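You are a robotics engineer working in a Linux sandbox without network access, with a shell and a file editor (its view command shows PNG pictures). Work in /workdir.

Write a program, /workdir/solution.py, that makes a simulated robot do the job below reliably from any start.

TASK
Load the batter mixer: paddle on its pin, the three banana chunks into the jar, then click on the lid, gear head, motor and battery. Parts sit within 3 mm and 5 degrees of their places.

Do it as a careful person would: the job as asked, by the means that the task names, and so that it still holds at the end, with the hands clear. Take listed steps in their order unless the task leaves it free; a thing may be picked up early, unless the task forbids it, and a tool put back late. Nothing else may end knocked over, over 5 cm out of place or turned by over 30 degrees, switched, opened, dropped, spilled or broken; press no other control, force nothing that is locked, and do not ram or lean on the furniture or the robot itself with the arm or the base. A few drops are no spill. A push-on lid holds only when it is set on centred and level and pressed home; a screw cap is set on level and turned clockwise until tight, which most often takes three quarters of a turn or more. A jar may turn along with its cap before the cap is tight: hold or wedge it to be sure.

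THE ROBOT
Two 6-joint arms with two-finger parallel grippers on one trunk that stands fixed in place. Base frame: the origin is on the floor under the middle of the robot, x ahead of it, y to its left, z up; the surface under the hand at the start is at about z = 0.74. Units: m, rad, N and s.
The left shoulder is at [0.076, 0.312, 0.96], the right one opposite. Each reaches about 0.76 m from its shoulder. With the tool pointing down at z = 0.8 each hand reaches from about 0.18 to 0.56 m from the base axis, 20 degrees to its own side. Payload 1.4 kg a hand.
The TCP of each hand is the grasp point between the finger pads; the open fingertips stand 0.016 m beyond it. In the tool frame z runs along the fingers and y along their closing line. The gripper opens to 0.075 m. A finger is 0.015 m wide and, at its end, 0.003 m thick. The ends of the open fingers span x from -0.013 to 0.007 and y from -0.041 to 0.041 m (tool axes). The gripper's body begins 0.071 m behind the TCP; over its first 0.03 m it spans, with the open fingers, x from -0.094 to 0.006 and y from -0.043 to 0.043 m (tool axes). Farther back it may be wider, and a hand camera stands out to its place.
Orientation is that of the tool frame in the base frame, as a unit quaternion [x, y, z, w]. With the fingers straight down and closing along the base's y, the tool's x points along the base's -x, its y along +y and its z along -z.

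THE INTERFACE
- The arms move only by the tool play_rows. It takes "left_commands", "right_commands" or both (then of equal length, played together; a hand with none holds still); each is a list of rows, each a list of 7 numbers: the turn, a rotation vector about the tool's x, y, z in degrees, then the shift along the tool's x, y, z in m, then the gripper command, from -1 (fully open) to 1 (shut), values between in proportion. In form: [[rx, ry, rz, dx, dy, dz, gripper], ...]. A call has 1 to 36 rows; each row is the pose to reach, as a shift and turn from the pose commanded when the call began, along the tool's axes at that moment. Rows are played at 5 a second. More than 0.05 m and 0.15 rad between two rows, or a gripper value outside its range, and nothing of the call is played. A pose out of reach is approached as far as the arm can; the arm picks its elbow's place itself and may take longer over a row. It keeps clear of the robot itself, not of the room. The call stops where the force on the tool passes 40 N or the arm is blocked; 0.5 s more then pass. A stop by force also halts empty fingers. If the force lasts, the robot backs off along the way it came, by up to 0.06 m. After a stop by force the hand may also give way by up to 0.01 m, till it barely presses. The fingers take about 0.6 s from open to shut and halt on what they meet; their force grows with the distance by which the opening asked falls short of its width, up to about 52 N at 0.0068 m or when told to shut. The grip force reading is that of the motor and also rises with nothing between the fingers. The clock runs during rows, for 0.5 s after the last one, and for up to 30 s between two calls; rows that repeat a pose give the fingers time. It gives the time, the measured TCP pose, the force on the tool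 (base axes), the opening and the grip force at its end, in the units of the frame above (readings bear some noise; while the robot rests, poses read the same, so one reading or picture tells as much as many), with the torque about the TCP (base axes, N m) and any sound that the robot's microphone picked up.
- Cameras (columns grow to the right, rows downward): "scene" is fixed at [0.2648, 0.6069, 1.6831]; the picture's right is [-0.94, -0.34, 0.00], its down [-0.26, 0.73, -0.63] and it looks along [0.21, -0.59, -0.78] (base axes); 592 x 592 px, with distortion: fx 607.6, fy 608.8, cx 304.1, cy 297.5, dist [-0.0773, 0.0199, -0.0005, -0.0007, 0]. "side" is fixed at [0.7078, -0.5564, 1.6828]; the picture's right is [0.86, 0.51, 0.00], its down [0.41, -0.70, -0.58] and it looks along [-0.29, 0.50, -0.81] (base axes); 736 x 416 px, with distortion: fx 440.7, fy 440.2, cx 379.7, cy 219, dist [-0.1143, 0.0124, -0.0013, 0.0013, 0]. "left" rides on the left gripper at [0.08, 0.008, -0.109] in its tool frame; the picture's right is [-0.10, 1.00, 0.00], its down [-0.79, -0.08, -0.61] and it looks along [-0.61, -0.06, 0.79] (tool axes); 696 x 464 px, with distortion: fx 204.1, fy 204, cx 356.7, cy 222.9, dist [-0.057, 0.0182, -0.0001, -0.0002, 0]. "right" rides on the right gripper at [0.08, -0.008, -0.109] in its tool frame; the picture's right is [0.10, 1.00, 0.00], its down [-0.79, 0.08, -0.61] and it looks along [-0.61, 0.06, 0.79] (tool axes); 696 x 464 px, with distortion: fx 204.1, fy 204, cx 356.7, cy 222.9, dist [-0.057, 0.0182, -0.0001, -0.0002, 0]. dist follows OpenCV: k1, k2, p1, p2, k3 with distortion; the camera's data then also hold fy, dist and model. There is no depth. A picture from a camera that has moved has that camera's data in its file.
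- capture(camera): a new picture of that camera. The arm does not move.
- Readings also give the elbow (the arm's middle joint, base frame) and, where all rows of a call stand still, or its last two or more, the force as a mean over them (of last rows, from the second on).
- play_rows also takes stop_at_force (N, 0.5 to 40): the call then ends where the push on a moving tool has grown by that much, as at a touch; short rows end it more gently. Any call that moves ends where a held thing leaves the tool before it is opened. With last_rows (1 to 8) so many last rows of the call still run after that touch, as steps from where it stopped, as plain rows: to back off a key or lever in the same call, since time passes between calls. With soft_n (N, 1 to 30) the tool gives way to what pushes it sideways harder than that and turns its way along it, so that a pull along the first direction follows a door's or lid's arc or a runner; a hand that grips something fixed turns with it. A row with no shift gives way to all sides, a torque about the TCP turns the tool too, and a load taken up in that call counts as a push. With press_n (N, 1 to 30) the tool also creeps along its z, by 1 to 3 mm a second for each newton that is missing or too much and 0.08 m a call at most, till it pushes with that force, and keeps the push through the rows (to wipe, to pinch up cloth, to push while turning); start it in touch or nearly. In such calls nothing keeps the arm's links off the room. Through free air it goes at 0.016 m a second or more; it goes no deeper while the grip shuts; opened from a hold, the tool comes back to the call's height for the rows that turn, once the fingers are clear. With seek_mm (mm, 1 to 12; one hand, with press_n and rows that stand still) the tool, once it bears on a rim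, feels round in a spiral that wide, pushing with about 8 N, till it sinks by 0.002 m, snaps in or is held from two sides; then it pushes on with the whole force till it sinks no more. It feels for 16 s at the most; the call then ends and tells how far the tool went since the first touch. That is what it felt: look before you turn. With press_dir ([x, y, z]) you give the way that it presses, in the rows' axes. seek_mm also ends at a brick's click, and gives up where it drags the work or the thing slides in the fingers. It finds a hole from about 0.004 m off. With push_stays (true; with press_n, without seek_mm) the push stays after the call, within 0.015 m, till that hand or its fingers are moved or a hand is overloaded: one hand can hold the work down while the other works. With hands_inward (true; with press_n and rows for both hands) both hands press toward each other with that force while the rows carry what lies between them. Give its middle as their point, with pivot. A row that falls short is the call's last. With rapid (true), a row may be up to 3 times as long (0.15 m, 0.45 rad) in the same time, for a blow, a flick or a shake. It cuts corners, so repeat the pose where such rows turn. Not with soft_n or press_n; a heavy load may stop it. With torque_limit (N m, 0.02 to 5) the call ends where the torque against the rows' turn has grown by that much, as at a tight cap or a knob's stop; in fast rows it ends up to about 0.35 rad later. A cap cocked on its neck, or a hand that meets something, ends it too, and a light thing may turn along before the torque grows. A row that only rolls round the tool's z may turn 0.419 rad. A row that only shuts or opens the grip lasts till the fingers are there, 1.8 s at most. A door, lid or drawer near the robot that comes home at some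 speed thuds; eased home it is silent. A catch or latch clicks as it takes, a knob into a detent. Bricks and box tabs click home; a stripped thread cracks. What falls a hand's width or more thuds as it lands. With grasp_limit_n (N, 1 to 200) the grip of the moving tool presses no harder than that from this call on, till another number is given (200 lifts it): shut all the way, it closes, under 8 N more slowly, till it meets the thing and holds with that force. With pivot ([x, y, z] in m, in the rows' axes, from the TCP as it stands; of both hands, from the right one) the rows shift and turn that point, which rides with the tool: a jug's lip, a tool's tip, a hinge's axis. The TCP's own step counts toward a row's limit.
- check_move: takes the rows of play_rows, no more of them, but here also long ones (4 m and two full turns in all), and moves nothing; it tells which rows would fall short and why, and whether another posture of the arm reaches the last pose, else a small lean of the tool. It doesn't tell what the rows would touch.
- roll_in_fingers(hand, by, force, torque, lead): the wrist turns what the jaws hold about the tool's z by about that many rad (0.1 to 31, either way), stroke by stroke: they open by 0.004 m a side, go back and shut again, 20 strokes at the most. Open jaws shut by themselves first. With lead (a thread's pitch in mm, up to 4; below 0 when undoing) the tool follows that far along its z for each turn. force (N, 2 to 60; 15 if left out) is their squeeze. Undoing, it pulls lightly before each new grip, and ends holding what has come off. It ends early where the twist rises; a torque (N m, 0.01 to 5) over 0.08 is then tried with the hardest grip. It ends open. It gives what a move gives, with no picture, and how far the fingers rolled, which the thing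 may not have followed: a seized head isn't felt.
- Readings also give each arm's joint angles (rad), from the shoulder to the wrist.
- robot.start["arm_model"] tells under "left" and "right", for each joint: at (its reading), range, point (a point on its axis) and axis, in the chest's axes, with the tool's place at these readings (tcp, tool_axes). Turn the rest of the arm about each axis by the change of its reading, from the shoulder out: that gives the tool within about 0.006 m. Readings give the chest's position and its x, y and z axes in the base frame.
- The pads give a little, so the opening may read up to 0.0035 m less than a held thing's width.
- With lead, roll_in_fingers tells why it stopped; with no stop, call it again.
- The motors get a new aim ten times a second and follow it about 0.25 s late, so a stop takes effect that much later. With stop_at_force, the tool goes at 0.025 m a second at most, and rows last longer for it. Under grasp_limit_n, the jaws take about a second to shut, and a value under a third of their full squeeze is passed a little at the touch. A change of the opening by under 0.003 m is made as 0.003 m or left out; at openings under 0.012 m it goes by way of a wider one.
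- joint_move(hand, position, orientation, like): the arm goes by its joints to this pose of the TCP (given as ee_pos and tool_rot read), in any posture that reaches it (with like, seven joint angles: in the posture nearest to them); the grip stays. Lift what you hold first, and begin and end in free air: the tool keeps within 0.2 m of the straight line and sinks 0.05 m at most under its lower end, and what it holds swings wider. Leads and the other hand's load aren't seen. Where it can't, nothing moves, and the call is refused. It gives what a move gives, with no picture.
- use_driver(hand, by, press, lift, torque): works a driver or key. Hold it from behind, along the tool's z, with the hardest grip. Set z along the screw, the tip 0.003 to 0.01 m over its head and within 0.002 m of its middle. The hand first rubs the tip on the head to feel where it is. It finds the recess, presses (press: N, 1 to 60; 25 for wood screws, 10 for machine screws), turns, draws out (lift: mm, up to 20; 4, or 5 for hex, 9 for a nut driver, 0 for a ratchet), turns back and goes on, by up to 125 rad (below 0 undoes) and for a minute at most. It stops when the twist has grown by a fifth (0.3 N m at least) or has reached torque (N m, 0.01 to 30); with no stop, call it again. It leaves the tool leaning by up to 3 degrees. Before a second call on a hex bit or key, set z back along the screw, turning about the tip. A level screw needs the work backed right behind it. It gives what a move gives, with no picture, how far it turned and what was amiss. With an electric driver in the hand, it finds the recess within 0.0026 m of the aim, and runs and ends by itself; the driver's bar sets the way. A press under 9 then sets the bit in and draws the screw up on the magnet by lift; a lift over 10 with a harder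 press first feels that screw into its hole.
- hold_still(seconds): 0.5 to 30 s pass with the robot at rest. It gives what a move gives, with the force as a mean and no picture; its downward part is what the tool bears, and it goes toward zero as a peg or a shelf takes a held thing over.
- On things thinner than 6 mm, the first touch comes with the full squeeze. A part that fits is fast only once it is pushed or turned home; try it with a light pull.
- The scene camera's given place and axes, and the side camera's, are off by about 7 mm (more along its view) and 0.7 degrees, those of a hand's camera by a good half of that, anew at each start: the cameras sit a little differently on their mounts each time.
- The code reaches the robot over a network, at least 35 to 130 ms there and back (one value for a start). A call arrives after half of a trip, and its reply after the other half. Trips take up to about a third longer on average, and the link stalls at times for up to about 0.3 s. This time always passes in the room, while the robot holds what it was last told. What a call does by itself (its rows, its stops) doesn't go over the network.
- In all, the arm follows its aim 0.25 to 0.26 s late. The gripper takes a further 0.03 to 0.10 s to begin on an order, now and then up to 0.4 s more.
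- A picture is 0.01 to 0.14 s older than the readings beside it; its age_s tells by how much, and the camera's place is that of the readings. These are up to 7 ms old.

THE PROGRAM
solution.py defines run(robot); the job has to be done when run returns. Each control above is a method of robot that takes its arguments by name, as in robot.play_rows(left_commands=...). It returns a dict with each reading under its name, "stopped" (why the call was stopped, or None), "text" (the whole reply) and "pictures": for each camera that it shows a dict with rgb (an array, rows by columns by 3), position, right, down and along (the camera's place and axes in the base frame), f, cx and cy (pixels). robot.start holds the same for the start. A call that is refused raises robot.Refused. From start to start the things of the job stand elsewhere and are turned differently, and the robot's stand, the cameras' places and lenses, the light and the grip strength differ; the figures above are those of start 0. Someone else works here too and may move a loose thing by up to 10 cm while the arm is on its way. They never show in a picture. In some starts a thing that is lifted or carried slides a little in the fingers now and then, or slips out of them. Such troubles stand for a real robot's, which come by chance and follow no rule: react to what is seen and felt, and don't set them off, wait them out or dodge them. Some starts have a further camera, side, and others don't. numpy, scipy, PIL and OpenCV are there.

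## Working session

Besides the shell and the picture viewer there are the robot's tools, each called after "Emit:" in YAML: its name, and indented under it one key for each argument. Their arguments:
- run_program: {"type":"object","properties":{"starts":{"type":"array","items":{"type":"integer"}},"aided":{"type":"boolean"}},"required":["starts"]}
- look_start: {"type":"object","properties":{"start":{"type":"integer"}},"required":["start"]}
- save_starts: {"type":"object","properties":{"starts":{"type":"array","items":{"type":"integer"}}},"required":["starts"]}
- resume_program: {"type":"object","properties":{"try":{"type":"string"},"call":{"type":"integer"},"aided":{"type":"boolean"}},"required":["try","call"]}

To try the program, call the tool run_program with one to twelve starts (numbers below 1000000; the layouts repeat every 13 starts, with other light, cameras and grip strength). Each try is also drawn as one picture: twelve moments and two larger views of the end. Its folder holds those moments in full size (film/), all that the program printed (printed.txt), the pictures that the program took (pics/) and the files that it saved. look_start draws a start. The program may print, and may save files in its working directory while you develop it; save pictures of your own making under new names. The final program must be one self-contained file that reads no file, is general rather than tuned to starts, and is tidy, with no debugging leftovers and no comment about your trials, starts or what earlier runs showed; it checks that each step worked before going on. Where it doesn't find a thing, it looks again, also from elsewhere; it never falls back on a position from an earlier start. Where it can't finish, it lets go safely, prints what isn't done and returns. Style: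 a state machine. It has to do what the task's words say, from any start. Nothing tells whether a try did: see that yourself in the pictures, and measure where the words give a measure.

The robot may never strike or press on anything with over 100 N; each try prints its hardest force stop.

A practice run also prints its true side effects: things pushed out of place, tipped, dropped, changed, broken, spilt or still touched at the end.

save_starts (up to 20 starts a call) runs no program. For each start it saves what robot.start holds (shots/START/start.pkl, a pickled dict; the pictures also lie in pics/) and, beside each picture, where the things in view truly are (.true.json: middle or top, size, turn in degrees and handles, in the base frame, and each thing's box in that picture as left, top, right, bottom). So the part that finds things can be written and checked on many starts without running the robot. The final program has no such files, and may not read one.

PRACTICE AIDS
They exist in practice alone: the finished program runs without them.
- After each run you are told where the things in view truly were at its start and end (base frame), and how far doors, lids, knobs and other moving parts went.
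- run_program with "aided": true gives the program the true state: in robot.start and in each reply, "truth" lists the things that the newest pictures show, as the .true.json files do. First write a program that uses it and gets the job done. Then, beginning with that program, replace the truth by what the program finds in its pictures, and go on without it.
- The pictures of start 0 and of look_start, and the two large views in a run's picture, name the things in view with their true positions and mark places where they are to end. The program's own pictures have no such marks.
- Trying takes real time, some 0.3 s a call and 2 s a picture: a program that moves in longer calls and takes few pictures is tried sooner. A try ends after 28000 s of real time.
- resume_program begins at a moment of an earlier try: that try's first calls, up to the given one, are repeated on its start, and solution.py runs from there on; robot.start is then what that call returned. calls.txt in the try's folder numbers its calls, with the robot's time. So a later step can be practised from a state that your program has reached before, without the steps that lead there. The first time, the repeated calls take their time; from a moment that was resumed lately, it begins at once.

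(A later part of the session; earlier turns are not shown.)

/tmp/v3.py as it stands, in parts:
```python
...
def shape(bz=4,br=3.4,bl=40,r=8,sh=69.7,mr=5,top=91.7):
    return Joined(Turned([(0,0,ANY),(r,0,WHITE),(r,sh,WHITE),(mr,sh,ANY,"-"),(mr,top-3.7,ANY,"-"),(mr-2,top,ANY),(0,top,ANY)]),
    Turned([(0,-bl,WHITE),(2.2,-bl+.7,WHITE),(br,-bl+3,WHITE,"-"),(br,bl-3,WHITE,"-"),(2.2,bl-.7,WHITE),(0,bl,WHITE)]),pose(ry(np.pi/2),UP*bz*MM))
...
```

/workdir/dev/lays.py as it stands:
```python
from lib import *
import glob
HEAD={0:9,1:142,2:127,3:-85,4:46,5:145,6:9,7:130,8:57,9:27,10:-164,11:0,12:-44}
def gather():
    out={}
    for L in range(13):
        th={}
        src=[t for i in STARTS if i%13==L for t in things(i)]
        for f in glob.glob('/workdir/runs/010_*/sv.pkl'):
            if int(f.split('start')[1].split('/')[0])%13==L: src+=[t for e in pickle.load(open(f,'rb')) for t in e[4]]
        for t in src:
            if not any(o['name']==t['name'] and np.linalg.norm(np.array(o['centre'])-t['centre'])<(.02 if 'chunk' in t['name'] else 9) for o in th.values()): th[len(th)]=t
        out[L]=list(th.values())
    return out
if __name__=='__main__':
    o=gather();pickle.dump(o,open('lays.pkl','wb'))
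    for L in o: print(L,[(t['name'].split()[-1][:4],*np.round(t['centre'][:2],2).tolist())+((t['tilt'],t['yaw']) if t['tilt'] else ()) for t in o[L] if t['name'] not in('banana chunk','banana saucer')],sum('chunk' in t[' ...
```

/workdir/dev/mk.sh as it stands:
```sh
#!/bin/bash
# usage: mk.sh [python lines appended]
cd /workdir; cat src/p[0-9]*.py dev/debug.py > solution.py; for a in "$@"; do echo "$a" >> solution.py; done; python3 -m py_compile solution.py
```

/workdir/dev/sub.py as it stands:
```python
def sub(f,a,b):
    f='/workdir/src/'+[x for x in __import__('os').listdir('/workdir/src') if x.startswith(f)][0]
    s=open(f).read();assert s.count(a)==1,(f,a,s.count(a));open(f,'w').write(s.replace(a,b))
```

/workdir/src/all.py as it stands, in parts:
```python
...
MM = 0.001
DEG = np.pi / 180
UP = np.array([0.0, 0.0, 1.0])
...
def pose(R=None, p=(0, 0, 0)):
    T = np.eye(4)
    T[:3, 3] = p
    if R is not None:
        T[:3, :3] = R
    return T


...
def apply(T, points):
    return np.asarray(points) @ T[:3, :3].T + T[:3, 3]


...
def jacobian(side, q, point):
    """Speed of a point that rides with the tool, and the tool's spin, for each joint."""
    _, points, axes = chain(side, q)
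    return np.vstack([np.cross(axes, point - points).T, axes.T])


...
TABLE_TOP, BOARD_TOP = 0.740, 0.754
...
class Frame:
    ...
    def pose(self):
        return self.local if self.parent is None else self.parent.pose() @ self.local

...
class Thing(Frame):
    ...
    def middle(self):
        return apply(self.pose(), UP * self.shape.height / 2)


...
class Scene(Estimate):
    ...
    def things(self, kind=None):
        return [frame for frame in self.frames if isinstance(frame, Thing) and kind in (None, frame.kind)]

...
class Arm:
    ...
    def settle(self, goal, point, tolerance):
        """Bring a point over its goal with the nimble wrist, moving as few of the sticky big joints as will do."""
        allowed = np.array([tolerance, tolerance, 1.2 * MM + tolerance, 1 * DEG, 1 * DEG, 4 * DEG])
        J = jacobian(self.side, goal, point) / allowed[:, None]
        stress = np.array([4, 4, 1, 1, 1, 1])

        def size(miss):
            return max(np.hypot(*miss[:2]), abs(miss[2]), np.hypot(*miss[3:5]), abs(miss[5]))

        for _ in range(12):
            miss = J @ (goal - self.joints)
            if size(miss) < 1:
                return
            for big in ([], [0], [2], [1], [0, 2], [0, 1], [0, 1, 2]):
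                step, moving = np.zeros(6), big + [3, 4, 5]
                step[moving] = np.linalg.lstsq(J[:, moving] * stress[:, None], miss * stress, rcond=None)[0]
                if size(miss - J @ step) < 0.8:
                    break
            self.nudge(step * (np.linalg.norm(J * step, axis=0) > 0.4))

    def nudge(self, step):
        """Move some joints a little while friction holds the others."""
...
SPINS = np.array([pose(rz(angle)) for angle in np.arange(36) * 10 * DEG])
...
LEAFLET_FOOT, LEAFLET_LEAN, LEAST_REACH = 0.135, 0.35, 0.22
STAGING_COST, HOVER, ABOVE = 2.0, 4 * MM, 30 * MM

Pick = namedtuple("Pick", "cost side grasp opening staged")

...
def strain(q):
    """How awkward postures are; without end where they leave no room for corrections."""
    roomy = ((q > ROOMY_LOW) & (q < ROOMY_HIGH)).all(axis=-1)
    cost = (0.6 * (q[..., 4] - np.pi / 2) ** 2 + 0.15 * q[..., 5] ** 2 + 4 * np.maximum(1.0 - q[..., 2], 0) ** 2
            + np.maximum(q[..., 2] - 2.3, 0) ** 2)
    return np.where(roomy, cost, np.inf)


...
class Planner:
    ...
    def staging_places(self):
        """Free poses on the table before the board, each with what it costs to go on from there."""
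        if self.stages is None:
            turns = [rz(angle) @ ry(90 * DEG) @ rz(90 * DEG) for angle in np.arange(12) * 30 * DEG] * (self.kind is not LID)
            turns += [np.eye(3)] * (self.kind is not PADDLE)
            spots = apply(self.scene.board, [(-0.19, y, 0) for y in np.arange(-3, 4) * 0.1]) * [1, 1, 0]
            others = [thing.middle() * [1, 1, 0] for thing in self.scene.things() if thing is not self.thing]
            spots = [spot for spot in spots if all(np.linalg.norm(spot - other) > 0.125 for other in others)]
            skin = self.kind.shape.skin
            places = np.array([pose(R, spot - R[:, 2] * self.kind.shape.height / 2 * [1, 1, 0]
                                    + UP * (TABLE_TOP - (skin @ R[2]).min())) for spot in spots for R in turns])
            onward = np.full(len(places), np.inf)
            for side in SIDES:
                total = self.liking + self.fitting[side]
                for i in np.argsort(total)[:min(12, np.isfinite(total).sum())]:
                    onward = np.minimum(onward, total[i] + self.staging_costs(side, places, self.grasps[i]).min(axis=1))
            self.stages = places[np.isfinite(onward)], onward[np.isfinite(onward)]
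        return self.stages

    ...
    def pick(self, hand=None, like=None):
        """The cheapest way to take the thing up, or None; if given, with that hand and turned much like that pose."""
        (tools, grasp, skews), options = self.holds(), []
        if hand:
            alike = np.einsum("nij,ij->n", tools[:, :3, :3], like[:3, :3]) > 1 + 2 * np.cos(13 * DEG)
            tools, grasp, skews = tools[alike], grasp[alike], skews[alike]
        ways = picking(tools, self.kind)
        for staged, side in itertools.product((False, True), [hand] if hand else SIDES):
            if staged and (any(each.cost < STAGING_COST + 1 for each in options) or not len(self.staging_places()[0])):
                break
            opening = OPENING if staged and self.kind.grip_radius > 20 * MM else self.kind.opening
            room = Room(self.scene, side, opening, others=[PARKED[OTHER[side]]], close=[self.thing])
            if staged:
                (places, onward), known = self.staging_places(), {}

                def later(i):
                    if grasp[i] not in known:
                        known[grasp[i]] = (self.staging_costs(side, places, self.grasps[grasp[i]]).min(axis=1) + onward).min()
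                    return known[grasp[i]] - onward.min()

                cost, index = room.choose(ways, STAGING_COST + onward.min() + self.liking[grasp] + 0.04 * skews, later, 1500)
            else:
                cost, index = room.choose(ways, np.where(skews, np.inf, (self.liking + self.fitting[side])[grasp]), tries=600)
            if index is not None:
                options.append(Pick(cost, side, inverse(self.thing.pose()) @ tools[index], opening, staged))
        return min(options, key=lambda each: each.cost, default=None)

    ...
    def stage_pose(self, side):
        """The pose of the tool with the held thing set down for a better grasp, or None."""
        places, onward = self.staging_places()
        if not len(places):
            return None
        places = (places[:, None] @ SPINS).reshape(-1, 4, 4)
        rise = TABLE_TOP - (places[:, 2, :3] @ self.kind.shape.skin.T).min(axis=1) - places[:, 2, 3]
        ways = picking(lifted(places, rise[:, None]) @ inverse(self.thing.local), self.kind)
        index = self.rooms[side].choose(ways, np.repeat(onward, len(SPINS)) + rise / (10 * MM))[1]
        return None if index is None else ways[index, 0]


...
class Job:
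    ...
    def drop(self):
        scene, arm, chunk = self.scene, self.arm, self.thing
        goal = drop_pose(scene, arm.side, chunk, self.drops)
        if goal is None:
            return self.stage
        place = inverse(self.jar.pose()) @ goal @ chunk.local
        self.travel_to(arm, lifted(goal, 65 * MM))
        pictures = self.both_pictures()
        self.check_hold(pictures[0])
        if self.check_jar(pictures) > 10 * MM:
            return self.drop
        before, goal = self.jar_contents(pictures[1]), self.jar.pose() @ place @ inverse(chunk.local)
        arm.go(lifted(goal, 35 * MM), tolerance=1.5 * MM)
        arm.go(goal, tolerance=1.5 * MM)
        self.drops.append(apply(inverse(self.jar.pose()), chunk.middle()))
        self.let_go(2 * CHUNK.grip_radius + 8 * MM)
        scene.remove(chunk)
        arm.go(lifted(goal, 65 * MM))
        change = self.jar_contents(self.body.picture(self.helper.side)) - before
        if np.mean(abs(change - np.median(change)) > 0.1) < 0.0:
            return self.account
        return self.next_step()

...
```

```bash
cd /workdir/dev; python3 - <<'E'
from sub import sub
sub('p4','''        allowed = np.array([tolerance, tolerance, 1.2 * MM + tolerance, 1 * DEG, 1 * DEG, 4 * DEG])
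        J = jacobian(self.side, goal, point) / allowed[:, None]
        stress = np.array([4, 4, 1, 1, 1, 1])
''','''        slant = 2 * DEG * tolerance / MM
        allowed = np.array([tolerance, tolerance, 1.2 * MM + tolerance, slant, slant, 4 * DEG])
        J = jacobian(self.side, goal, point) / allowed[:, None]
        stress, effects = np.array([4, 4, 1, 1, 1, 1]), np.linalg.norm(J, axis=0)
''')
sub('p4','''                step[moving] = np.linalg.lstsq(J[:, moving] * stress[:, None], miss * stress, rcond=None)[0]
''','''                A = J[:, moving] * stress[:, None]
                step[moving] = np.linalg.solve(A.T @ A + np.diag(0.05 * effects[moving]) ** 2, A.T @ (miss * stress))
''')
sub('p4','''            self.nudge(step * (np.linalg.norm(J * step, axis=0) > 0.4))
''','''            step *= effects * abs(step) > 0.4
            if not step.any():
                return
            self.nudge(step)
''')
sub('p5','''    cost = (0.6 * (q[..., 4] - np.pi / 2) ** 2 + 0.15 * q[..., 5] ** 2 + 4 * np.maximum(1.0 - q[..., 2], 0) ** 2
            + np.maximum(q[..., 2] - 2.3, 0) ** 2)
''','''    cost = (3 * np.maximum(abs(q[..., 0]) - 0.8, 0) ** 2 + 10 * np.maximum(1.0 - q[..., 2], 0) ** 2
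            + np.maximum(q[..., 2] - 2.3, 0) ** 2 + 0.6 * (q[..., 4] - np.pi / 2) ** 2 + 0.15 * q[..., 5] ** 2)
''')
sub('p5','''        """Free poses on the table before the board, each with what it costs to go on from there."""''','''        """Free poses on the board or before it, each with what it costs to go on from there."""''')
sub('p5','''            spots = apply(self.scene.board, [(-0.19, y, 0) for y in np.arange(-3, 4) * 0.1]) * [1, 1, 0]
            others = [thing.middle() * [1, 1, 0] for thing in self.scene.things() if thing is not self.thing]
            spots = [spot for spot in spots if all(np.linalg.norm(spot - other) > 0.125 for other in others)]
            skin = self.kind.shape.skin
            places = np.array([pose(R, spot - R[:, 2] * self.kind.shape.height / 2 * [1, 1, 0]
                                    + UP * (TABLE_TOP - (skin @ R[2]).min())) for spot in spots for R in turns])
''','''            others = [thing for thing in self.scene.things() if thing is not self.thing]
            spots = [spot for spot in apply(self.scene.board, STAGING_SPOTS)
                     if all(np.hypot(*(spot - other.middle())[:2]) > other.shape.radius + 0.08 for other in others)]
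            skin = self.kind.shape.skin
            places = np.array([pose(R, spot - R[:, 2] * self.kind.shape.height / 2 * [1, 1, 0] - UP * (skin @ R[2]).min())
                               for spot in spots for R in turns])
''')
sub('p5','''STAGING_COST, HOVER, ABOVE = 2.0, 4 * MM, 30 * MM
''','''STAGING_COST, HOVER, ABOVE = 2.0, 4 * MM, 30 * MM
STAGING_SPOTS = [(x, y, z) for x, z in ((-0.19, TABLE_TOP - BOARD_TOP), (-0.05, 0)) for y in np.arange(-4, 5) * 0.085]
''')
sub('p5','''        places = (places[:, None] @ SPINS).reshape(-1, 4, 4)
        rise = TABLE_TOP - (places[:, 2, :3] @ self.kind.shape.skin.T).min(axis=1) - places[:, 2, 3]
''','''        places = places[:, None] @ SPINS
        lowest = (places[..., 2, :3] @ self.kind.shape.skin.T).min(axis=2)
        places, rise = places.reshape(-1, 4, 4), (lowest[:, :1] - lowest).ravel()
''')
sub('p5','''each.cost < STAGING_COST + 1 for''','''each.cost < STAGING_COST for''')
sub('p6','''> 0.1) < 0.0:''','''> 0.1) < 0.1:''')
E
time OMP_NUM_THREADS=1 python3 t7.py "range(13)" mot 2>&1 | cut -c1-330
```

```text
L0 motor [ 68 -10] | right c4.7 sk0 th130 h42 [t44 s14 e45 y-11 r18] sl-0 R1 -> STAGE[t40 s30 e135 y-19 r-24] R3 at[37 -8 76]h60 | right c0.2 sk-0 th75 h45 [t15 s40 e67 y5 r-19] sl5 R1 -> [t75 s32 e100 y-6 r-2] R3 V d0.22 a92 R1 6s
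L1 motor [ 59 -18] | right c2.7 sk0 th-60 h45 [t30 s16 e60 y24 r50] sl4 R1 -> STAGE[t30 s51 e100 y-19 r-35] R3 at[33  8 76]h-90 | left c0.2 sk-0 th65 h45 [t25 s51 e78 y15 r-36] sl5 R1 -> [t65 s32 e104 y2 r1] R3 V d0.22 a83 R1 6s
L2 motor [57 10] | left c2.5 sk-0 th-55 h45 [t35 s18 e74 y-19 r-30] sl4 R1 -> STAGE[t35 s52 e92 y-21 r-32] R3 at[ 34 -12  76]h90 | right c0.2 sk0 th60 h45 [t30 s47 e85 y20 r-39] sl5 R1 -> [t60 s21 e103 y-1 r-1] R3 V d0.22 a86 R1 5s
L3 motor [53 -7] | right c0.7 sk-0 th60 h45 [t30 s13 e64 y-30 r100] sl5 R1 -> [t60 s42 e81 y-5 r-3] R3 V d0.22 a91 R1 3s
L4 motor [ 62 -18] | right c2.6 sk-0 th-40 h45 [t50 s5 e80 y-32 r-32] sl6 R1 -> STAGE[t40 s45 e92 y27 r-37] R3 at[ 33 -17  78]up | left c0.2 sk0 th50 h45 [t50 s58 e103 y-9 r-8] sl8 R1 -> [t50 s32 e72 y3 r3] R3 V d0.22 a81 R1 6s
L5 motor [ 61 -13] | right c2.8 sk-0 th-40 h45 [t50 s26 e65 y41 r47] sl6 R1 -> STAGE[t40 s45 e92 y27 r-37] R3 at[ 33 -17  78]up | left c0.2 sk0 th45 h45 [t45 s58 e97 y-8 r-8] sl8 R1 -> [t45 s30 e85 y-4 r-4] R3 V d0.22 a88 R1 6s
L6 motor [66  4] | right c17.9 sk-19 th138 h47 [t57 s25 e35 y-15 r14] sl-4 R1 -> STAGE[t48 s29 e148 y-2 r-0] R3 at[ 38 -12  76]h30 | right c0.2 sk-0 th75 h45 [t15 s29 e71 y0 r-1] sl5 R1 -> [t75 s38 e105 y-0 r-0] R3 V d0.22 a92 R1 9s
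L7 motor [59 -8] | right c3.8 sk10 th-62 h48 [t31 s26 e55 y24 r65] sl2 R1 -> STAGE[t28 s56 e83 y-15 r-31] R3 at[32 14 76]h-90 | left c0.2 sk-0 th55 h45 [t35 s48 e88 y22 r-36] sl5 R1 -> [t55 s28 e97 y5 r3] R3 V d0.22 a85 R1 8s
L8 motor [ 62 -10] | right c6.3 sk9 th133 h42 [t44 s11 e42 y-35 r-16] sl-1 R3 -> STAGE[t43 s29 e149 y-21 r-23] R3 at[ 33 -10  76]h60 | right c0.2 sk-0 th70 h45 [t20 s42 e80 y6 r-17] sl5 R3 -> [t70 s21 e134 y3 r1] R3 V d0.22 a92 R1 9s
L9 motor [ 50 -16] | right c2.4 sk0 th-40 h45 [t50 s15 e126 y-8 r-7] sl6 R1 -> STAGE[t40 s12 e96 y-30 r44] R3 at[ 32 -13  78]up | left c0.1 sk0 th45 h45 [t45 s57 e108 y-9 r-9] sl8 R1 -> [t45 s37 e77 y-0 r-0] R3 V d0.22 a90 R1 7s
L10 motor [ 53 -16] | right c2.3 sk0 th-35 h45 [t55 s16 e123 y-0 r-0] sl6 R1 -> STAGE[t35 s7 e87 y-25 r41] R3 at[ 36 -17  78]up | left c0.1 sk-0 th40 h45 [t40 s56 e86 y-9 r-11] sl8 R1 -> [t40 s26 e69 y1 r1] R3 V d0.22 a78 R1 6s
L11 motor [ 57 -26] | right c2.6 sk0 th-55 h45 [t35 s0 e87 y-21 r-33] sl4 R1 -> STAGE[t35 s50 e105 y-21 r-34] R3 at[32  8 76]h-90 | left c0.2 sk0 th65 h45 [t25 s52 e81 y15 r-36] sl5 R1 -> [t65 s38 e65 y-1 r-1] R3 V d0.22 a83 R1 5s
L12 motor [ 60 -12] | right c3.7 sk0 th95 h44 [t21 s12 e54 y-6 r59] sl1 R1 -> STAGE[t11 s13 e137 y8 r-18] R1 at[ 32 -28  76]h30 | right c0.1 sk-0 th60 h45 [t30 s12 e97 y9 r-15] sl5 R1 -> [t60 s38 e78 y-5 r-3] R3 V d0.22 a87 R1 5s
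real	0m43.216s
user	1m19.468s
sys	0m0.702s
```

```bash
cd /workdir/dev; python3 - <<'E'
from sub import sub
sub('p5','''            + np.maximum(q[..., 2] - 2.3, 0) ** 2 + 0.6''','''            + 2 * np.maximum(q[..., 2] - 2.3, 0) ** 2 + 0.6''')
sub('p5','''            self.stages = places[np.isfinite(onward)], onward[np.isfinite(onward)]
''','''            onward += ROLLING_COST * (places[:, 2, 2] < 0.5)
            self.stages = places[np.isfinite(onward)], onward[np.isfinite(onward)]
''')
sub('p5','''STAGING_COST, HOVER, ABOVE = 2.0, 4 * MM, 30 * MM
''','''STAGING_COST, ROLLING_COST, HOVER, ABOVE = 2.0, 0.3, 4 * MM, 30 * MM
''')
E
time OMP_NUM_THREADS=1 python3 t7.py "list(range(26,39))+list(range(52,65))" > /tmp/t7.txt 2>&1; grep -E "None|NO " /tmp/t7.txt | cut -c1-300; grep motor /tmp/t7.txt | cut -c1-150; grep -v motor /tmp/t7.txt | grep -E " c([1-9][0-9]*)\." | cut -c1-200
```

```text
L0 motor [ 66 -12] | right c4.3 sk-0 th125 h22 [t35 s18 e54 y6 r9] sl4 R1 -> STAGE[t35 s27 e139 y-18 r-28] R3 at[36 -9 76]h60 | right c0.2 sk-0 th75 h
L1 motor [ 60 -18] | right c2.8 sk0 th-40 h45 [t50 s21 e77 y41 r47] sl6 R1 -> STAGE[t40 s17 e86 y-32 r49] R3 at[34 -9 78]up | left c0.1 sk0 th45 h45 [
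L2 motor [57 10] | left c2.6 sk-0 th-45 h45 [t45 s16 e89 y-25 r-28] sl5 R1 -> STAGE[t45 s41 e102 y32 r-39] R3 at[32 22 78]up | right c0.2 sk0 th45 h45
L3 motor [53 -7] | right c0.7 sk-0 th60 h45 [t30 s13 e65 y-30 r101] sl5 R1 -> [t60 s42 e82 y-5 r-3] R3 V d0.22 a91 R1 3s
L4 motor [ 64 -17] | right c2.6 sk-0 th-40 h45 [t50 s6 e75 y-32 r-31] sl6 R1 -> STAGE[t40 s7 e91 y-28 r39] R3 at[ 34 -16  78]up | left c0.1 sk-0 th50 
L5 motor [ 61 -12] | right c2.8 sk-0 th-40 h45 [t50 s26 e67 y41 r47] sl6 R1 -> STAGE[t40 s45 e93 y27 r-38] R3 at[ 33 -17  78]up | left c0.2 sk-0 th45 
L6 motor [67  5] | right c25.4 sk-17 th135 h37 [t60 s23 e37 y-21 r22] sl-7 R1 -> STAGE[t46 s47 e118 y4 r20] R3 at[39  6 76]h30 | left c2.4 sk-0 th75 h
L7 motor [59 -9] | right c4.1 sk10 th-57 h51 [t36 s27 e60 y29 r65] sl6 R1 -> STAGE[t33 s54 e90 y-19 r-31] R3 at[33 13 76]h-90 | left c0.2 sk0 th55 h45
L8 motor [ 62 -11] | right c7.7 sk10 th127 h39 [t36 s13 e43 y-25 r-22] sl-1 R3 -> STAGE[t37 s-20 e146 y23 r34] R1 at[ 34 -45  76]h-60 | right c0.1 sk0
L9 motor [ 50 -16] | right c2.4 sk0 th-40 h45 [t50 s16 e128 y-8 r-7] sl6 R1 -> STAGE[t40 s13 e97 y-31 r46] R3 at[ 32 -12  78]up | left c0.1 sk-0 th45 
L10 motor [ 52 -16] | right c2.3 sk0 th-35 h45 [t55 s16 e125 y-0 r-0] sl6 R1 -> STAGE[t35 s7 e91 y-25 r41] R3 at[ 35 -17  78]up | left c0.1 sk0 th45 h
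L11 motor [ 58 -26] | right c2.9 sk0 th-55 h45 [t35 s-0 e84 y-21 r-34] sl4 R1 -> STAGE[t35 s50 e105 y-21 r-34] R3 at[32  8 76]h-90 | left c0.3 sk-0 th
L12 motor [ 61 -13] | right c4.2 sk0 th100 h43 [t22 s13 e54 y-2 r60] sl1 R1 -> STAGE[t14 s-2 e135 y-10 r-0] R1 at[ 33 -28  76]h0 | right c0.1 sk0 th60
L0 motor [ 67 -10] | right c4.8 sk-0 th125 h13 [t35 s20 e45 y8 r11] sl4 R1 -> STAGE[t35 s29 e138 y-17 r-26] R3 at[36 -8 76]h60 | right c0.2 sk0 th75 h
L1 motor [ 59 -19] | right c2.8 sk0 th-45 h45 [t45 s19 e78 y36 r48] sl5 R1 -> STAGE[t45 s44 e93 y31 r-37] R3 at[ 33 -19  78]up | left c0.2 sk-0 th45 h
L2 motor [56 10] | left c2.6 sk-0 th-45 h45 [t45 s16 e91 y-25 r-28] sl5 R1 -> STAGE[t45 s39 e102 y33 r-41] R3 at[33 23 78]up | right c0.2 sk0 th50 h45
L3 motor [54 -9] | right c0.7 sk-0 th60 h45 [t30 s10 e64 y-30 r97] sl5 R1 -> [t60 s42 e86 y4 r2] R3 V d0.22 a91 R1 3s
L4 motor [ 62 -18] | right c2.6 sk-0 th-40 h45 [t50 s5 e83 y-32 r-31] sl6 R1 -> STAGE[t40 s7 e93 y-28 r40] R3 at[ 33 -16  78]up | left c0.1 sk0 th45 h
L5 motor [ 62 -12] | right c3.0 sk-0 th-40 h45 [t50 s26 e62 y41 r47] sl5 R1 -> STAGE[t40 s7 e89 y-28 r40] R3 at[ 34 -16  78]up | left c0.1 sk-0 th40 h
L6 motor [66  4] | right c12.9 sk-9 th135 h47 [t56 s24 e36 y-14 r27] sl-4 R1 -> STAGE[t46 s48 e123 y6 r20] R3 at[36  4 76]h30 | left c1.8 sk-0 th75 h1
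L7 motor [58 -7] | right c4.0 sk10 th-57 h51 [t36 s29 e59 y29 r67] sl6 R1 -> STAGE[t33 s55 e86 y-18 r-30] R3 at[33 15 76]h-90 | left c0.2 sk-0 th55 h4
L8 motor [ 61 -11] | right c5.5 sk-0 th130 h55 [t41 s13 e42 y-31 r-29] sl1 R3 -> STAGE[t40 s-22 e150 y23 r31] R3 at[ 33 -45  76]h-60 | right c0.1 sk-0
L9 motor [ 50 -17] | right c2.4 sk0 th-40 h45 [t50 s14 e128 y-9 r-8] sl6 R1 -> STAGE[t40 s22 e91 y-34 r55] R3 at[32 -6 78]up | right c0.0 sk0 th30 h45
L10 motor [ 52 -17] | right c2.3 sk0 th-35 h45 [t55 s15 e126 y-2 r-1] sl6 R1 -> STAGE[t35 s5 e91 y-24 r39] R3 at[ 35 -18  78]up | left c0.1 sk-0 th45 
L11 motor [ 58 -24] | right c2.9 sk0 th-55 h45 [t35 s3 e85 y-20 r-31] sl4 R1 -> STAGE[t35 s52 e102 y-21 r-32] R3 at[32 10 76]h-90 | left c0.2 sk0 th65
L12 motor [ 59 -13] | right c4.0 sk0 th95 h44 [t21 s12 e56 y-6 r59] sl1 R1 -> STAGE[t5 s24 e129 y-1 r-6] R1 at[ 31 -20  76]h30 | right c0.1 sk0 th60 h
L10 batte [ 52 -48] | right c3.1 sk0 th100 h21 [t8 s-22 e55 y4 r31] sl4 R1 -> STAGE[t10 s-8 e130 y-1 r-8] R1 at[ 34 -34  76]h-0 | right c0.1 sk-0 th65 h21 [t25 s-6 e89 y2 r-5] sl5 R1 -> [t65 s36 e83 y
L12 batte [ 55 -36] | right c1.0 sk0 th60 h28 [t60 s-15 e123 y-26 r-17] sl2 R1 -> [t60 s40 e64 y5 r3] R3 V d0.22 a87 R1 1s
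L10 batte [ 52 -48] | right c3.2 sk0 th105 h21 [t13 s-22 e60 y7 r31] sl4 R1 -> STAGE[t15 s7 e135 y2 r6] R1 at[ 34 -27  76]h0 | right c0.1 sk-0 th65 h21 [t25 s5 e88 y-2 r4] sl5 R1 -> [t65 s35 e86 y0 r0
real	3m31.946s
user	6m48.510s
sys	0m1.500s
```

```bash
cd /workdir; dev/mk.sh
```

```text
(no output)
```

Emit:
run_program:
  starts: [8,9,10,11,12,0,4,5]
  aided: true

```text
start 8: the program ran to its end; ended at 555 s after 415 calls; force stops 0; side effects: none; picture: runs/033_start8/film.png
truly, at the start (base frame, m): mixer jar middle [0.497, -0.138, 0.804], turned 178.0 degrees; mixing paddle middle [0.49, 0.1, 0.8], turned -15.0 degrees; banana chunk middle [0.49, 0.256, 0.772], turned -90.0 degrees; banana chunk middle [0.485, 0.197, 0.772], turned -40.0 degrees; banana chunk middle [0.539, 0.222, 0.772], turned 10.0 degrees; splash lid middle [0.465, -0.384, 0.771], turned -90.0 degrees; gear head middle [0.435, -0.548, 0.77], turned -140.0 degrees; motor unit middle [0.621, -0.1, 0.777], turned 78.0 degrees; battery pack middle [0.637, -0.389, 0.772], turned -40.0 degrees; banana saucer middle [0.505, 0.225, 0.76], turned -90.0 degrees
truly, at the end (base frame, m): mixer jar middle [0.498, -0.138, 0.804], turned 178.0 degrees; mixing paddle middle [0.497, -0.139, 0.827], turned -31.0 degrees; banana chunk middle [0.501, -0.167, 0.793], turned -115.0 degrees; banana chunk middle [0.518, -0.129, 0.793], turned -68.0 degrees; banana chunk middle [0.489, -0.112, 0.794], turned -28.0 degrees; splash lid middle [0.498, -0.138, 0.864], turned -57.0 degrees; gear head middle [0.498, -0.138, 0.888], turned -41.0 degrees; motor unit middle [0.498, -0.138, 0.942], turned 106.0 degrees; battery pack middle [0.498, -0.138, 0.994], turned -11.0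 degrees; banana saucer middle [0.505, 0.225, 0.76], turned -90.0 degrees; mixer board middle [0.52, -0.1, 0.762], turned -90.0 degrees
The mixer is loaded and put together.
left to do 0 calls 415 real 1118

start 9: the program ran to its end; ended at 514 s after 396 calls; force stops 0; side effects: none; picture: runs/033_start9/film.png
truly, at the start (base frame, m): mixer jar middle [0.506, -0.036, 0.804], turned -117.0 degrees; mixing paddle middle [0.485, 0.147, 0.8], turned -16.0 degrees; banana chunk middle [0.489, 0.303, 0.772], turned -91.0 degrees; banana chunk middle [0.483, 0.245, 0.772], turned -41.0 degrees; banana chunk middle [0.537, 0.268, 0.772], turned 9.0 degrees; splash lid middle [0.448, -0.336, 0.771], turned -91.0 degrees; gear head middle [0.607, -0.423, 0.776], turned -174.0 degrees; motor unit middle [0.502, -0.162, 0.777], turned -155.0 degrees; battery pack middle [0.565, -0.313, 0.772], turned -133.0 degrees; banana saucer middle [0.503, 0.272, 0.76], turned -91.0 degrees; mixer board middle [0.51, -0.053, 0.762], turned -91.0 degrees
truly, at the end (base frame, m): mixer jar middle [0.506, -0.036, 0.804], turned -117.0 degrees; mixing paddle middle [0.506, -0.036, 0.827], turned -87.0 degrees; banana chunk middle [0.526, -0.058, 0.793], turned -151.0 degrees; banana chunk middle [0.484, -0.018, 0.798], turned -106.0 degrees; banana chunk middle [0.523, -0.02, 0.793], turned 28.0 degrees; splash lid middle [0.506, -0.036, 0.864], turned -60.0 degrees; gear head middle [0.506, -0.036, 0.888], turned -133.0 degrees; motor unit middle [0.506, -0.036, 0.942], turned 13.0 degrees; battery pack middle [0.506, -0.036, 0.994], turned -102.0 degrees; banana saucer middle [0.504, 0.272, 0.76], turned -91.0 degrees; mixer board middle [0.51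, -0.053, 0.762], turned -91.0 degrees
The mixer is loaded and put together.
left to do 0 calls 396 real 1068

start 10: the program ran to its end; ended at 1040 s after 697 calls; force stops 0; side effects: none; picture: runs/033_start10/film.png
truly, at the start (base frame, m): mixer jar middle [0.557, 0.056, 0.804], turned 25.0 degrees; mixing paddle middle [0.532, 0.197, 0.8], turned -17.0 degrees; banana chunk middle [0.537, 0.353, 0.772], turned -92.0 degrees; banana chunk middle [0.53, 0.294, 0.772], turned -42.0 degrees; banana chunk middle [0.585, 0.317, 0.772], turned 8.0 degrees; splash lid middle [0.507, -0.304, 0.771], turned 26.0 degrees; gear head middle [0.65, -0.362, 0.776], turned -29.0 degrees; motor unit middle [0.531, -0.16, 0.777], turned -166.0 degrees; battery pack middle [0.527, -0.473, 0.763], turned -54.0 degrees; banana saucer middle [0.551, 0.321, 0.76], turned -92.0 degrees
truly, at the end (base frame, m): mixer jar middle [0.559, 0.057, 0.804], turned 25.0 degrees; mixing paddle middle [0.559, 0.056, 0.827], turned -68.0 degrees; banana chunk middle [0.586, 0.051, 0.794], turned 124.0 degrees; banana chunk middle [0.532, 0.075, 0.793], turned -75.0 degrees; banana chunk middle [0.571, 0.083, 0.794], turned 46.0 degrees; splash lid middle [0.559, 0.057, 0.864], turned 65.0 degrees; gear head middle [0.559, 0.057, 0.888], turned 12.0 degrees; motor unit middle [0.559, 0.057, 0.942], turned 127.0 degrees; battery pack middle [0.559, 0.057, 0.994], turned -164.0 degrees; banana saucer middle [0.551, 0.321, 0.76], turned -92.0 degrees; mixer board middle [0.554, -0.004, 0.762], turned -92.0 degrees
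Setback: the jar is not where it was
Setback: the jar is not where it was
Setback: the jar is not where it was
Setback: the battery is not where it was
Setback: the battery is not where it was
Setback: no battery in sight
Setback: no battery in sight
Setback: the battery is not where it was
Setback: the battery is not where it was
Not done: battery
left to do 1 calls 697 real 1877

start 11: the program ran to its end; ended at 548 s after 404 calls; force stops 0; side effects: none; picture: runs/033_start11/film.png
truly, at the start (base frame, m): mixer jar middle [0.582, -0.118, 0.804], turned -120.0 degrees; mixing paddle middle [0.484, 0.118, 0.8], turned -12.0 degrees; banana chunk middle [0.477, 0.274, 0.772], turned -87.0 degrees; banana chunk middle [0.474, 0.215, 0.772], turned -37.0 degrees; banana chunk middle [0.527, 0.243, 0.772], turned 13.0 degrees; splash lid middle [0.473, -0.284, 0.771], turned 92.0 degrees; gear head middle [0.578, -0.389, 0.776], turned -176.0 degrees; motor unit middle [0.574, -0.259, 0.777], turned -141.0 degrees; battery pack middle [0.467, -0.404, 0.772], turned 94.0 degrees; mixer board middle [0.522, -0.08, 0.762], turned -87.0 degrees; banana saucer middle [0.493, 0.244, 0.76], turned -87.0 degrees
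truly, at the end (base frame, m): mixer jar middle [0.582, -0.118, 0.804], turned -119.0 degrees; mixing paddle middle [0.583, -0.118, 0.827], turned -35.0 degrees; banana chunk middle [0.607, -0.138, 0.802], turned -111.0 degrees; banana chunk middle [0.559, -0.126, 0.793], turned -55.0 degrees; banana chunk middle [0.576, -0.089, 0.793], turned -31.0 degrees; splash lid middle [0.582, -0.118, 0.864], turned 114.0 degrees; gear head middle [0.582, -0.118, 0.888], turned -151.0 degrees; motor unit middle [0.582, -0.118, 0.942], turned 148.0 degrees; battery pack middle [0.582, -0.118, 0.994], turned 136.0 degrees; banana saucer middle [0.493, 0.244, 0.76], turned -87.0 degrees; mixer board middle [0.523, -0.08, 0.762], turned -87.0 degrees
The mixer is loaded and put together.
left to do 0 calls 404 real 1111

start 12: the program ran to its end; ended at 601 s after 488 calls; force stops 0; side effects: none; picture: runs/033_start12/film.png
truly, at the start (base frame, m): mixer jar middle [0.54, 0.091, 0.804], turned -46.0 degrees; mixing paddle middle [0.484, 0.254, 0.8], turned -16.0 degrees; banana chunk middle [0.486, 0.41, 0.772], turned -91.0 degrees; banana chunk middle [0.48, 0.351, 0.772], turned -41.0 degrees; banana chunk middle [0.534, 0.376, 0.772], turned 9.0 degrees; splash lid middle [0.431, -0.26, 0.771], turned -171.0 degrees; gear head middle [0.567, -0.223, 0.776], turned -138.0 degrees; motor unit middle [0.597, -0.125, 0.777], turned -47.0 degrees; battery pack middle [0.539, -0.365, 0.772], turned -174.0 degrees; mixer board middle [0.511, 0.054, 0.762], turned -91.0 degrees; banana saucer middle [0.5, 0.379, 0.76], turned -91.0 degrees
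truly, at the end (base frame, m): mixer jar middle [0.54, 0.092, 0.804], turned -46.0 degrees; mixing paddle middle [0.54, 0.093, 0.827], turned -60.0 degrees; banana chunk middle [0.57, 0.081, 0.797], turned -137.0 degrees; banana chunk middle [0.513, 0.099, 0.798], turned -83.0 degrees; banana chunk middle [0.554, 0.109, 0.793], turned 30.0 degrees; splash lid middle [0.54, 0.092, 0.864], turned -141.0 degrees; gear head middle [0.54, 0.092, 0.888], turned -107.0 degrees; motor unit middle [0.54, 0.092, 0.942], turned -145.0 degrees; battery pack middle [0.54, 0.092, 0.994], turned -143.0 degrees; banana saucer middle [0.501, 0.379, 0.76], turned -91.0 degrees; mixer board middle [0.511, 0.054, 0.762], turned -91.0 degrees
The mixer is loaded and put together.
left to do 0 calls 488 real 1276

start 0: the program ran to its end; ended at 295 s after 180 calls; force stops 0; side effects: none; picture: runs/033_start0/film.png
truly, at the start (base frame, m): mixer jar middle [0.564, 0.035, 0.804], turned 48.0 degrees; mixing paddle middle [0.529, 0.207, 0.8], turned -15.0 degrees; banana chunk middle [0.528, 0.363, 0.772], turned -90.0 degrees; banana chunk middle [0.524, 0.304, 0.772], turned -40.0 degrees; banana chunk middle [0.578, 0.33, 0.772], turned 10.0 degrees; splash lid middle [0.508, -0.277, 0.771], turned -90.0 degrees; gear head middle [0.497, -0.394, 0.776], turned -120.0 degrees; motor unit middle [0.679, -0.1, 0.777], turned 9.0 degrees; battery pack middle [0.504, -0.121, 0.772], turned -42.0 degrees; mixer board middle [0.561, 0.007, 0.762], turned -90.0 degrees; banana saucer middle [0.544, 0.332, 0.76], turned -90.0 degrees
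truly, at the end (base frame, m): mixer jar middle [0.563, 0.035, 0.804], turned 49.0 degrees; mixing paddle middle [0.563, 0.035, 0.827], turned -61.0 degrees; banana chunk middle [0.535, 0.045, 0.798], turned -137.0 degrees; banana chunk middle [0.591, 0.023, 0.798], turned -69.0 degrees; banana chunk middle [0.573, 0.062, 0.794], turned 60.0 degrees; splash lid middle [0.508, -0.277, 0.771], turned -90.0 degrees; gear head middle [0.497, -0.394, 0.776], turned -120.0 degrees; motor unit middle [0.679, -0.096, 0.777], turned 94.0 degrees; battery pack middle [0.504, -0.121, 0.772], turned -42.0 degrees; banana saucer middle [0.544, 0.332, 0.76], turned -90.0 degrees; mixer board middle [0.561, 0.007, 0.762], turned -90.0 degrees
Setback: no way to take up the banana chunk
Setback: no way to take up the banana chunk
Setback: no way to take up the banana chunk
Setback: no way to take up the banana chunk
Setback: no way to take up the banana chunk
Setback: no way to take up the banana chunk
Setback: no way to take up the banana chunk
Setback: no way to take up the banana chunk
Setback: no way to take up the banana chunk
Not done: banana chunk, lid, gear head, motor, battery
left to do 5 calls 180 real 517

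start 4: the program ran to its end; ended at 581 s after 437 calls; force stops 0; side effects: none; picture: runs/033_start4/film.png
truly, at the start (base frame, m): mixer jar middle [0.566, -0.007, 0.804], turned -28.0 degrees; mixing paddle middle [0.487, 0.202, 0.8], turned -15.0 degrees; banana chunk middle [0.487, 0.358, 0.772], turned -90.0 degrees; banana chunk middle [0.482, 0.299, 0.772], turned -40.0 degrees; banana chunk middle [0.536, 0.324, 0.772], turned 10.0 degrees; splash lid middle [0.446, -0.173, 0.771], turned -13.0 degrees; gear head middle [0.443, -0.394, 0.776], turned -90.0 degrees; motor unit middle [0.623, -0.178, 0.777], turned 139.0 degrees; battery pack middle [0.61, -0.37, 0.772], turned -1.0 degrees; mixer board middle [0.518, 0.002, 0.762], turned -90.0 degrees; banana saucer middle [0.502, 0.327, 0.76], turned -90.0 degrees
truly, at the end (base frame, m): mixer jar middle [0.565, -0.007, 0.804], turned -28.0 degrees; mixing paddle middle [0.565, -0.008, 0.827], turned -26.0 degrees; banana chunk middle [0.591, 0.0, 0.794], turned 157.0 degrees; banana chunk middle [0.562, 0.02, 0.794], turned -47.0 degrees; banana chunk middle [0.557, -0.035, 0.793], turned -49.0 degrees; splash lid middle [0.565, -0.007, 0.864], turned 7.0 degrees; gear head middle [0.565, -0.007, 0.888], turned -49.0 degrees; motor unit middle [0.565, -0.007, 0.942], turned 145.0 degrees; battery pack middle [0.565, -0.007, 0.994], turned 39.0 degrees; banana saucer middle [0.502, 0.327, 0.76], turned -90.0 degrees; mixer board middle [0.518, 0.002, 0.762], turned -90.0 degrees
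Setback: the battery did not go in
The mixer is loaded and put together.
left to do 0 calls 437 real 1256

start 5: the program ran to its end; ended at 592 s after 424 calls; force stops 0; side effects: none; picture: runs/033_start5/film.png
truly, at the start (base frame, m): mixer jar middle [0.52, 0.028, 0.804], turned -35.0 degrees; mixing paddle middle [0.49, 0.2, 0.8], turned -15.0 degrees; banana chunk middle [0.49, 0.356, 0.772], turned -90.0 degrees; banana chunk middle [0.485, 0.297, 0.772], turned -40.0 degrees; banana chunk middle [0.539, 0.322, 0.772], turned 10.0 degrees; splash lid middle [0.531, -0.277, 0.771], turned -79.0 degrees; gear head middle [0.444, -0.447, 0.771], turned -136.0 degrees; motor unit middle [0.614, -0.125, 0.777], turned 159.0 degrees; battery pack middle [0.568, -0.386, 0.772], turned -177.0 degrees; banana saucer middle [0.505, 0.325, 0.76], turned -90.0 degrees
truly, at the end (base frame, m): mixer jar middle [0.52, 0.028, 0.804], turned -35.0 degrees; mixing paddle middle [0.52, 0.029, 0.827], turned -14.0 degrees; banana chunk middle [0.541, 0.005, 0.798], turned -107.0 degrees; banana chunk middle [0.495, 0.015, 0.794], turned -24.0 degrees; banana chunk middle [0.498, 0.051, 0.799], turned -55.0 degrees; splash lid middle [0.52, 0.028, 0.864], turned -40.0 degrees; gear head middle [0.52, 0.028, 0.888], turned -20.0 degrees; motor unit middle [0.52, 0.028, 0.942], turned -5.0 degrees; battery pack middle [0.52, 0.028, 0.994], turned -135.0 degrees; banana saucer middle [0.505, 0.325, 0.76], turned -90.0 degrees; mixer board middle [0.52, 0.0, 0.762], turned -90.0 degrees
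Setback: the banana chunk is not between the fingers
Setback: the right arm stopped in row 6 (right hand): the held thing left the tool; the commanded pose is now the measured one
The mixer is loaded and put together.
left to do 0 calls 424 real 1202
```

```bash
cd /workdir/runs; grep -h contents 033_*/log.txt | tr '\n' ' ' | sed 's/  */ /g' | cut -c1-1800; echo; awk '/== drop/{c++} c>=3' 033_start0/log.txt | head -70 | cut -c1-170
```

```text
 contents [0.235, 0.095, 0.056, 0.027] in view 1.0 contents [0.63, 0.358, 0.191, 0.103] in view 1.0 contents [0.427, 0.228, 0.15, 0.108] in view 1.0 contents [0.438, 0.247, 0.148, 0.091] in view 1.0 contents [0.75, 0.597, 0.494, 0.397] in view 1.0 contents [0.692, 0.554, 0.421, 0.339] in view 1.0 contents [0.415, 0.284, 0.195, 0.139] in view 1.0 contents [0.242, 0.109, 0.045, 0.007] in view 1.0 contents [0.216, 0.135, 0.089, 0.065] in view 1.0 contents [0.673, 0.453, 0.354, 0.262] in view 1.0 contents [0.661, 0.316, 0.248, 0.206] in view 1.0 contents [0.458, 0.234, 0.147, 0.111] in view 1.0 contents [0.407, 0.263, 0.226, 0.191] in view 1.0 contents [0.414, 0.266, 0.191, 0.151] in view 1.0 contents [0.57, 0.426, 0.291, 0.207] in view 1.0 contents [0.422, 0.284, 0.224, 0.158] in view 1.0 contents [0.381, 0.147, 0.064, 0.037] in view 1.0 contents [0.339, 0.126, 0.077, 0.048] in view 1.0 contents [0.429, 0.258, 0.176, 0.104] in view 1.0 contents [0.453, 0.312, 0.25, 0.208] in view 1.0 contents [0.417, 0.298, 0.22, 0.162] in view 1.0 contents [0.621, 0.429, 0.3, 0.207] in view 1.0 contents [0.664, 0.473, 0.351, 0.298] in view 1.0 contents [0.446, 0.311, 0.243, 0.188] in view 1.0 

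== drop banana chunk #130 t=173 real=301
  pic37 #132 left 
  pic38 #133 right 
     hold q0.60 slid 0.6mm 2.6deg w26.1 
     jar ok 0.55 e[ -0.1 -10.8   8.6] tl0/0 
     jar ok 0.62 e[ -0.5 -10.3   8.6] tl0/0 
     settle 0 calls [-0.6 -0.1 -0.5] lag [-0.3  1.1  1.  -1.3 -0.4  0.6]
     settle 0 calls [-0.1  0.2  0. ] lag [ 0.1  1.1  1.1 -1.7  0.3 -0. ]
  pic39 #138 right 
     contents [0.427, 0.228, 0.15, 0.108] in view 1.0
== choose banana chunk #138 t=186 real=326
== approach banana chunk #138 t=186 real=326
     pick right c4.7 th60 sk-0 h28 staged=False q[19.3 76.3 34.6 28.1 72.3  7.6]
  pic40 #143 right 
     jar ok 0.58 e[ -1.4 -11.1   8.6] tl0/0 
     find banana chunk None
     find banana chunk 0.64 e[ 23.7  23.9 -20.6] tl19/21
== approach banana chunk #143 t=196 real=338
     pick none
  !!  no way to take up the banana chunk
== recover banana chunk #143 t=196 real=340
  pic41 #146 right 
  pic42 #147 left 
     jar ok 0.62 e[ -0.6 -12.8   8.7] tl0/0 
     jar ok 0.51 e[ -0.7 -12.7   8.7] tl0/0 
     find banana chunk None
  pic43 #148 left 
     jar ok 0.51 e[ -0.8 -12.5   8.7] tl0/0 
     find banana chunk None
  pic44 #149 right 
     jar ok 0.57 e[ -1.1 -12.7   8.7] tl0/0 
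     find banana chunk 0.58 e[ -6.9  16.2 -22.6] tl27/90
== choose banana chunk #149 t=204 real=360
== approach banana chunk #149 t=204 real=360
     pick none
  !!  no way to take up the banana chunk
== recover banana chunk #149 t=204 real=365
  pic45 #151 right 
  pic46 #152 left 
     jar ok 0.63 e[ -1.2 -12.4   8.7] tl0/0 
     jar ok 0.53 e[ -1.2 -12.4   8.7] tl0/0 
     find banana chunk 0.57 e[ -4.5  20.  -22.2] tl90/90
     banana chunk FAIL 0.25 e[ -4.6  20.  -22.2] tl90/90 
== choose banana chunk #152 t=216 real=377
== approach banana chunk #152 t=216 real=377
     pick none
  !!  no way to take up the banana chunk
== recover banana chunk #152 t=216 real=383
  pic47 #154 right 
  pic48 #155 left 
     jar ok 0.64 e[ -1.1 -12.1   8.8] tl0/0 
     jar ok 0.51 e[ -1.1 -12.    8.8] tl0/0 
     find banana chunk 0.60 e[ -8.6  12.7 -20.8] tl28/90
     banana chunk FAIL 0.19 e[-10.2  10.6 -19.8] tl26/90 
== choose banana chunk #155 t=225 real=395
== approach banana chunk #155 t=225 real=395
     pick none
  !!  no way to take up the banana chunk
== recover banana chunk #155 t=225 real=401
  pic49 #157 right 
  pic50 #158 left 
     jar ok 0.65 e[ -1.1 -11.6   8.8] tl0/0 
     jar ok 0.52 e[ -1.1 -11.6   8.8] tl0/0 
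     find banana chunk 0.56 e[ 25.   -7.7 -28.7] tl32/21
     banana chunk FAIL 0.18 e[ 25.   -7.7 -28.7] tl32/21 
     banana chunk FAIL 0.00 e[ 25.   -7.7 -28.7] tl32/21 
== choose banana chunk #158 t=236 real=414
== approach banana chunk #158 t=236 real=414
     pick none
  !!  no way to take up the banana chunk
```

```bash
cd /workdir/runs; grep -E "^==|!!|snap|find|FAIL" 033_start10/log.txt | awk '/choose motor/{c=1} c' | cut -c1-150 | head -120
```

```text
== choose motor #257 t=350 real=655
== approach motor #257 t=350 real=655
     find motor 0.81 e[17.5 13.9 -0.2] tl91/90
== grasp motor #260 t=360 real=671
== carry motor #270 t=374 real=694
== align motor #272 t=385 real=716
== aim motor #279 t=394 real=733
== insert motor #299 t=413 real=778
== press motor #304 t=418 real=793
   #308 l n7 F[-3.8  2.1 14.1] w46.2 g53.6 off [-4.3   0.23 -6.35] tilt 1.6 heard: snap
== release motor #309 t=428 real=825
== choose battery #315 t=438 real=837
== approach battery #315 t=438 real=837
     find battery 0.68 e[25.5 12.3  0.9] tl91/92
== grasp battery #318 t=444 real=845
== carry battery #335 t=462 real=869
== align battery #337 t=473 real=890
== aim battery #343 t=481 real=913
== insert battery #352 t=488 real=940
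     find jar None
     find jar None
  !!  the jar is not where it was
== recover battery #360 t=495 real=966
== carry battery #366 t=506 real=1000
== align battery #367 t=514 real=1013
== aim battery #372 t=520 real=1034
== insert battery #391 t=536 real=1095
     find jar None
     find jar None
  !!  the jar is not where it was
== recover battery #401 t=545 real=1129
== carry battery #407 t=559 real=1160
== align battery #408 t=567 real=1173
== aim battery #413 t=573 real=1193
== insert battery #440 t=595 real=1274
== press battery #449 t=604 real=1302
   #453 r n8 F[-4.5 -2.1 16.6] w45.4 g53.3 off [-0.95 -0.84 -6.95] tilt 0.9 heard: snap
== release battery #454 t=614 real=1342
     find jar None
     find jar None
  !!  the jar is not where it was
== recover battery #458 t=618 real=1349
== choose battery #463 t=626 real=1359
== approach battery #463 t=626 real=1359
     find battery None
     find battery None
  !!  the battery is not where it was
== recover battery #466 t=631 real=1366
     find battery None
     find battery None
     find battery None
     find battery 0.50 e[ 133.4  200.7 -227.2] tl32/0
     battery FAIL 0.44 e[ 133.4  200.7 -227.2] tl32/0 
== choose battery #474 t=640 real=1380
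== approach battery #474 t=640 real=1380
     find battery None
     find battery None
  !!  the battery is not where it was
== recover battery #477 t=647 real=1389
     find battery None
     find battery None
     find battery None
     find battery None
     find battery None
     find battery None
     find battery None
     find battery None
     find battery None
     jar FAIL 0.00 e[ 4.8 15.8 65.5] tl0/0 
     find battery None
     find battery None
     find battery None
     find battery None
     find battery None
     find battery None
== choose battery #518 t=720 real=1476
     find battery None
     find battery None
     find battery None
     find battery None
     find battery None
     find battery None
     find battery None
     find battery None
     jar FAIL 0.00 e[ 4.5 15.9 65.5] tl0/0 
     find battery None
     find battery None
     find battery None
     find battery None
     find battery None
     find battery None
  !!  no battery in sight
== recover battery #556 t=790 real=1564
     find battery None
     find battery None
     find battery None
     find battery None
     find battery None
     find battery None
     find battery None
     find battery None
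     find battery None
     find battery None
     find battery None
     find battery None
     find battery None
     find battery None
     find battery None
== choose battery #597 t=863 real=1657
     find battery None
     find battery None
     find battery None
     find battery None
     find battery None
     find battery None
     find battery None
     find battery None
     jar FAIL 0.00 e[ 4.3 15.9 65.4] tl0/0 
     find battery None
     find battery None
```

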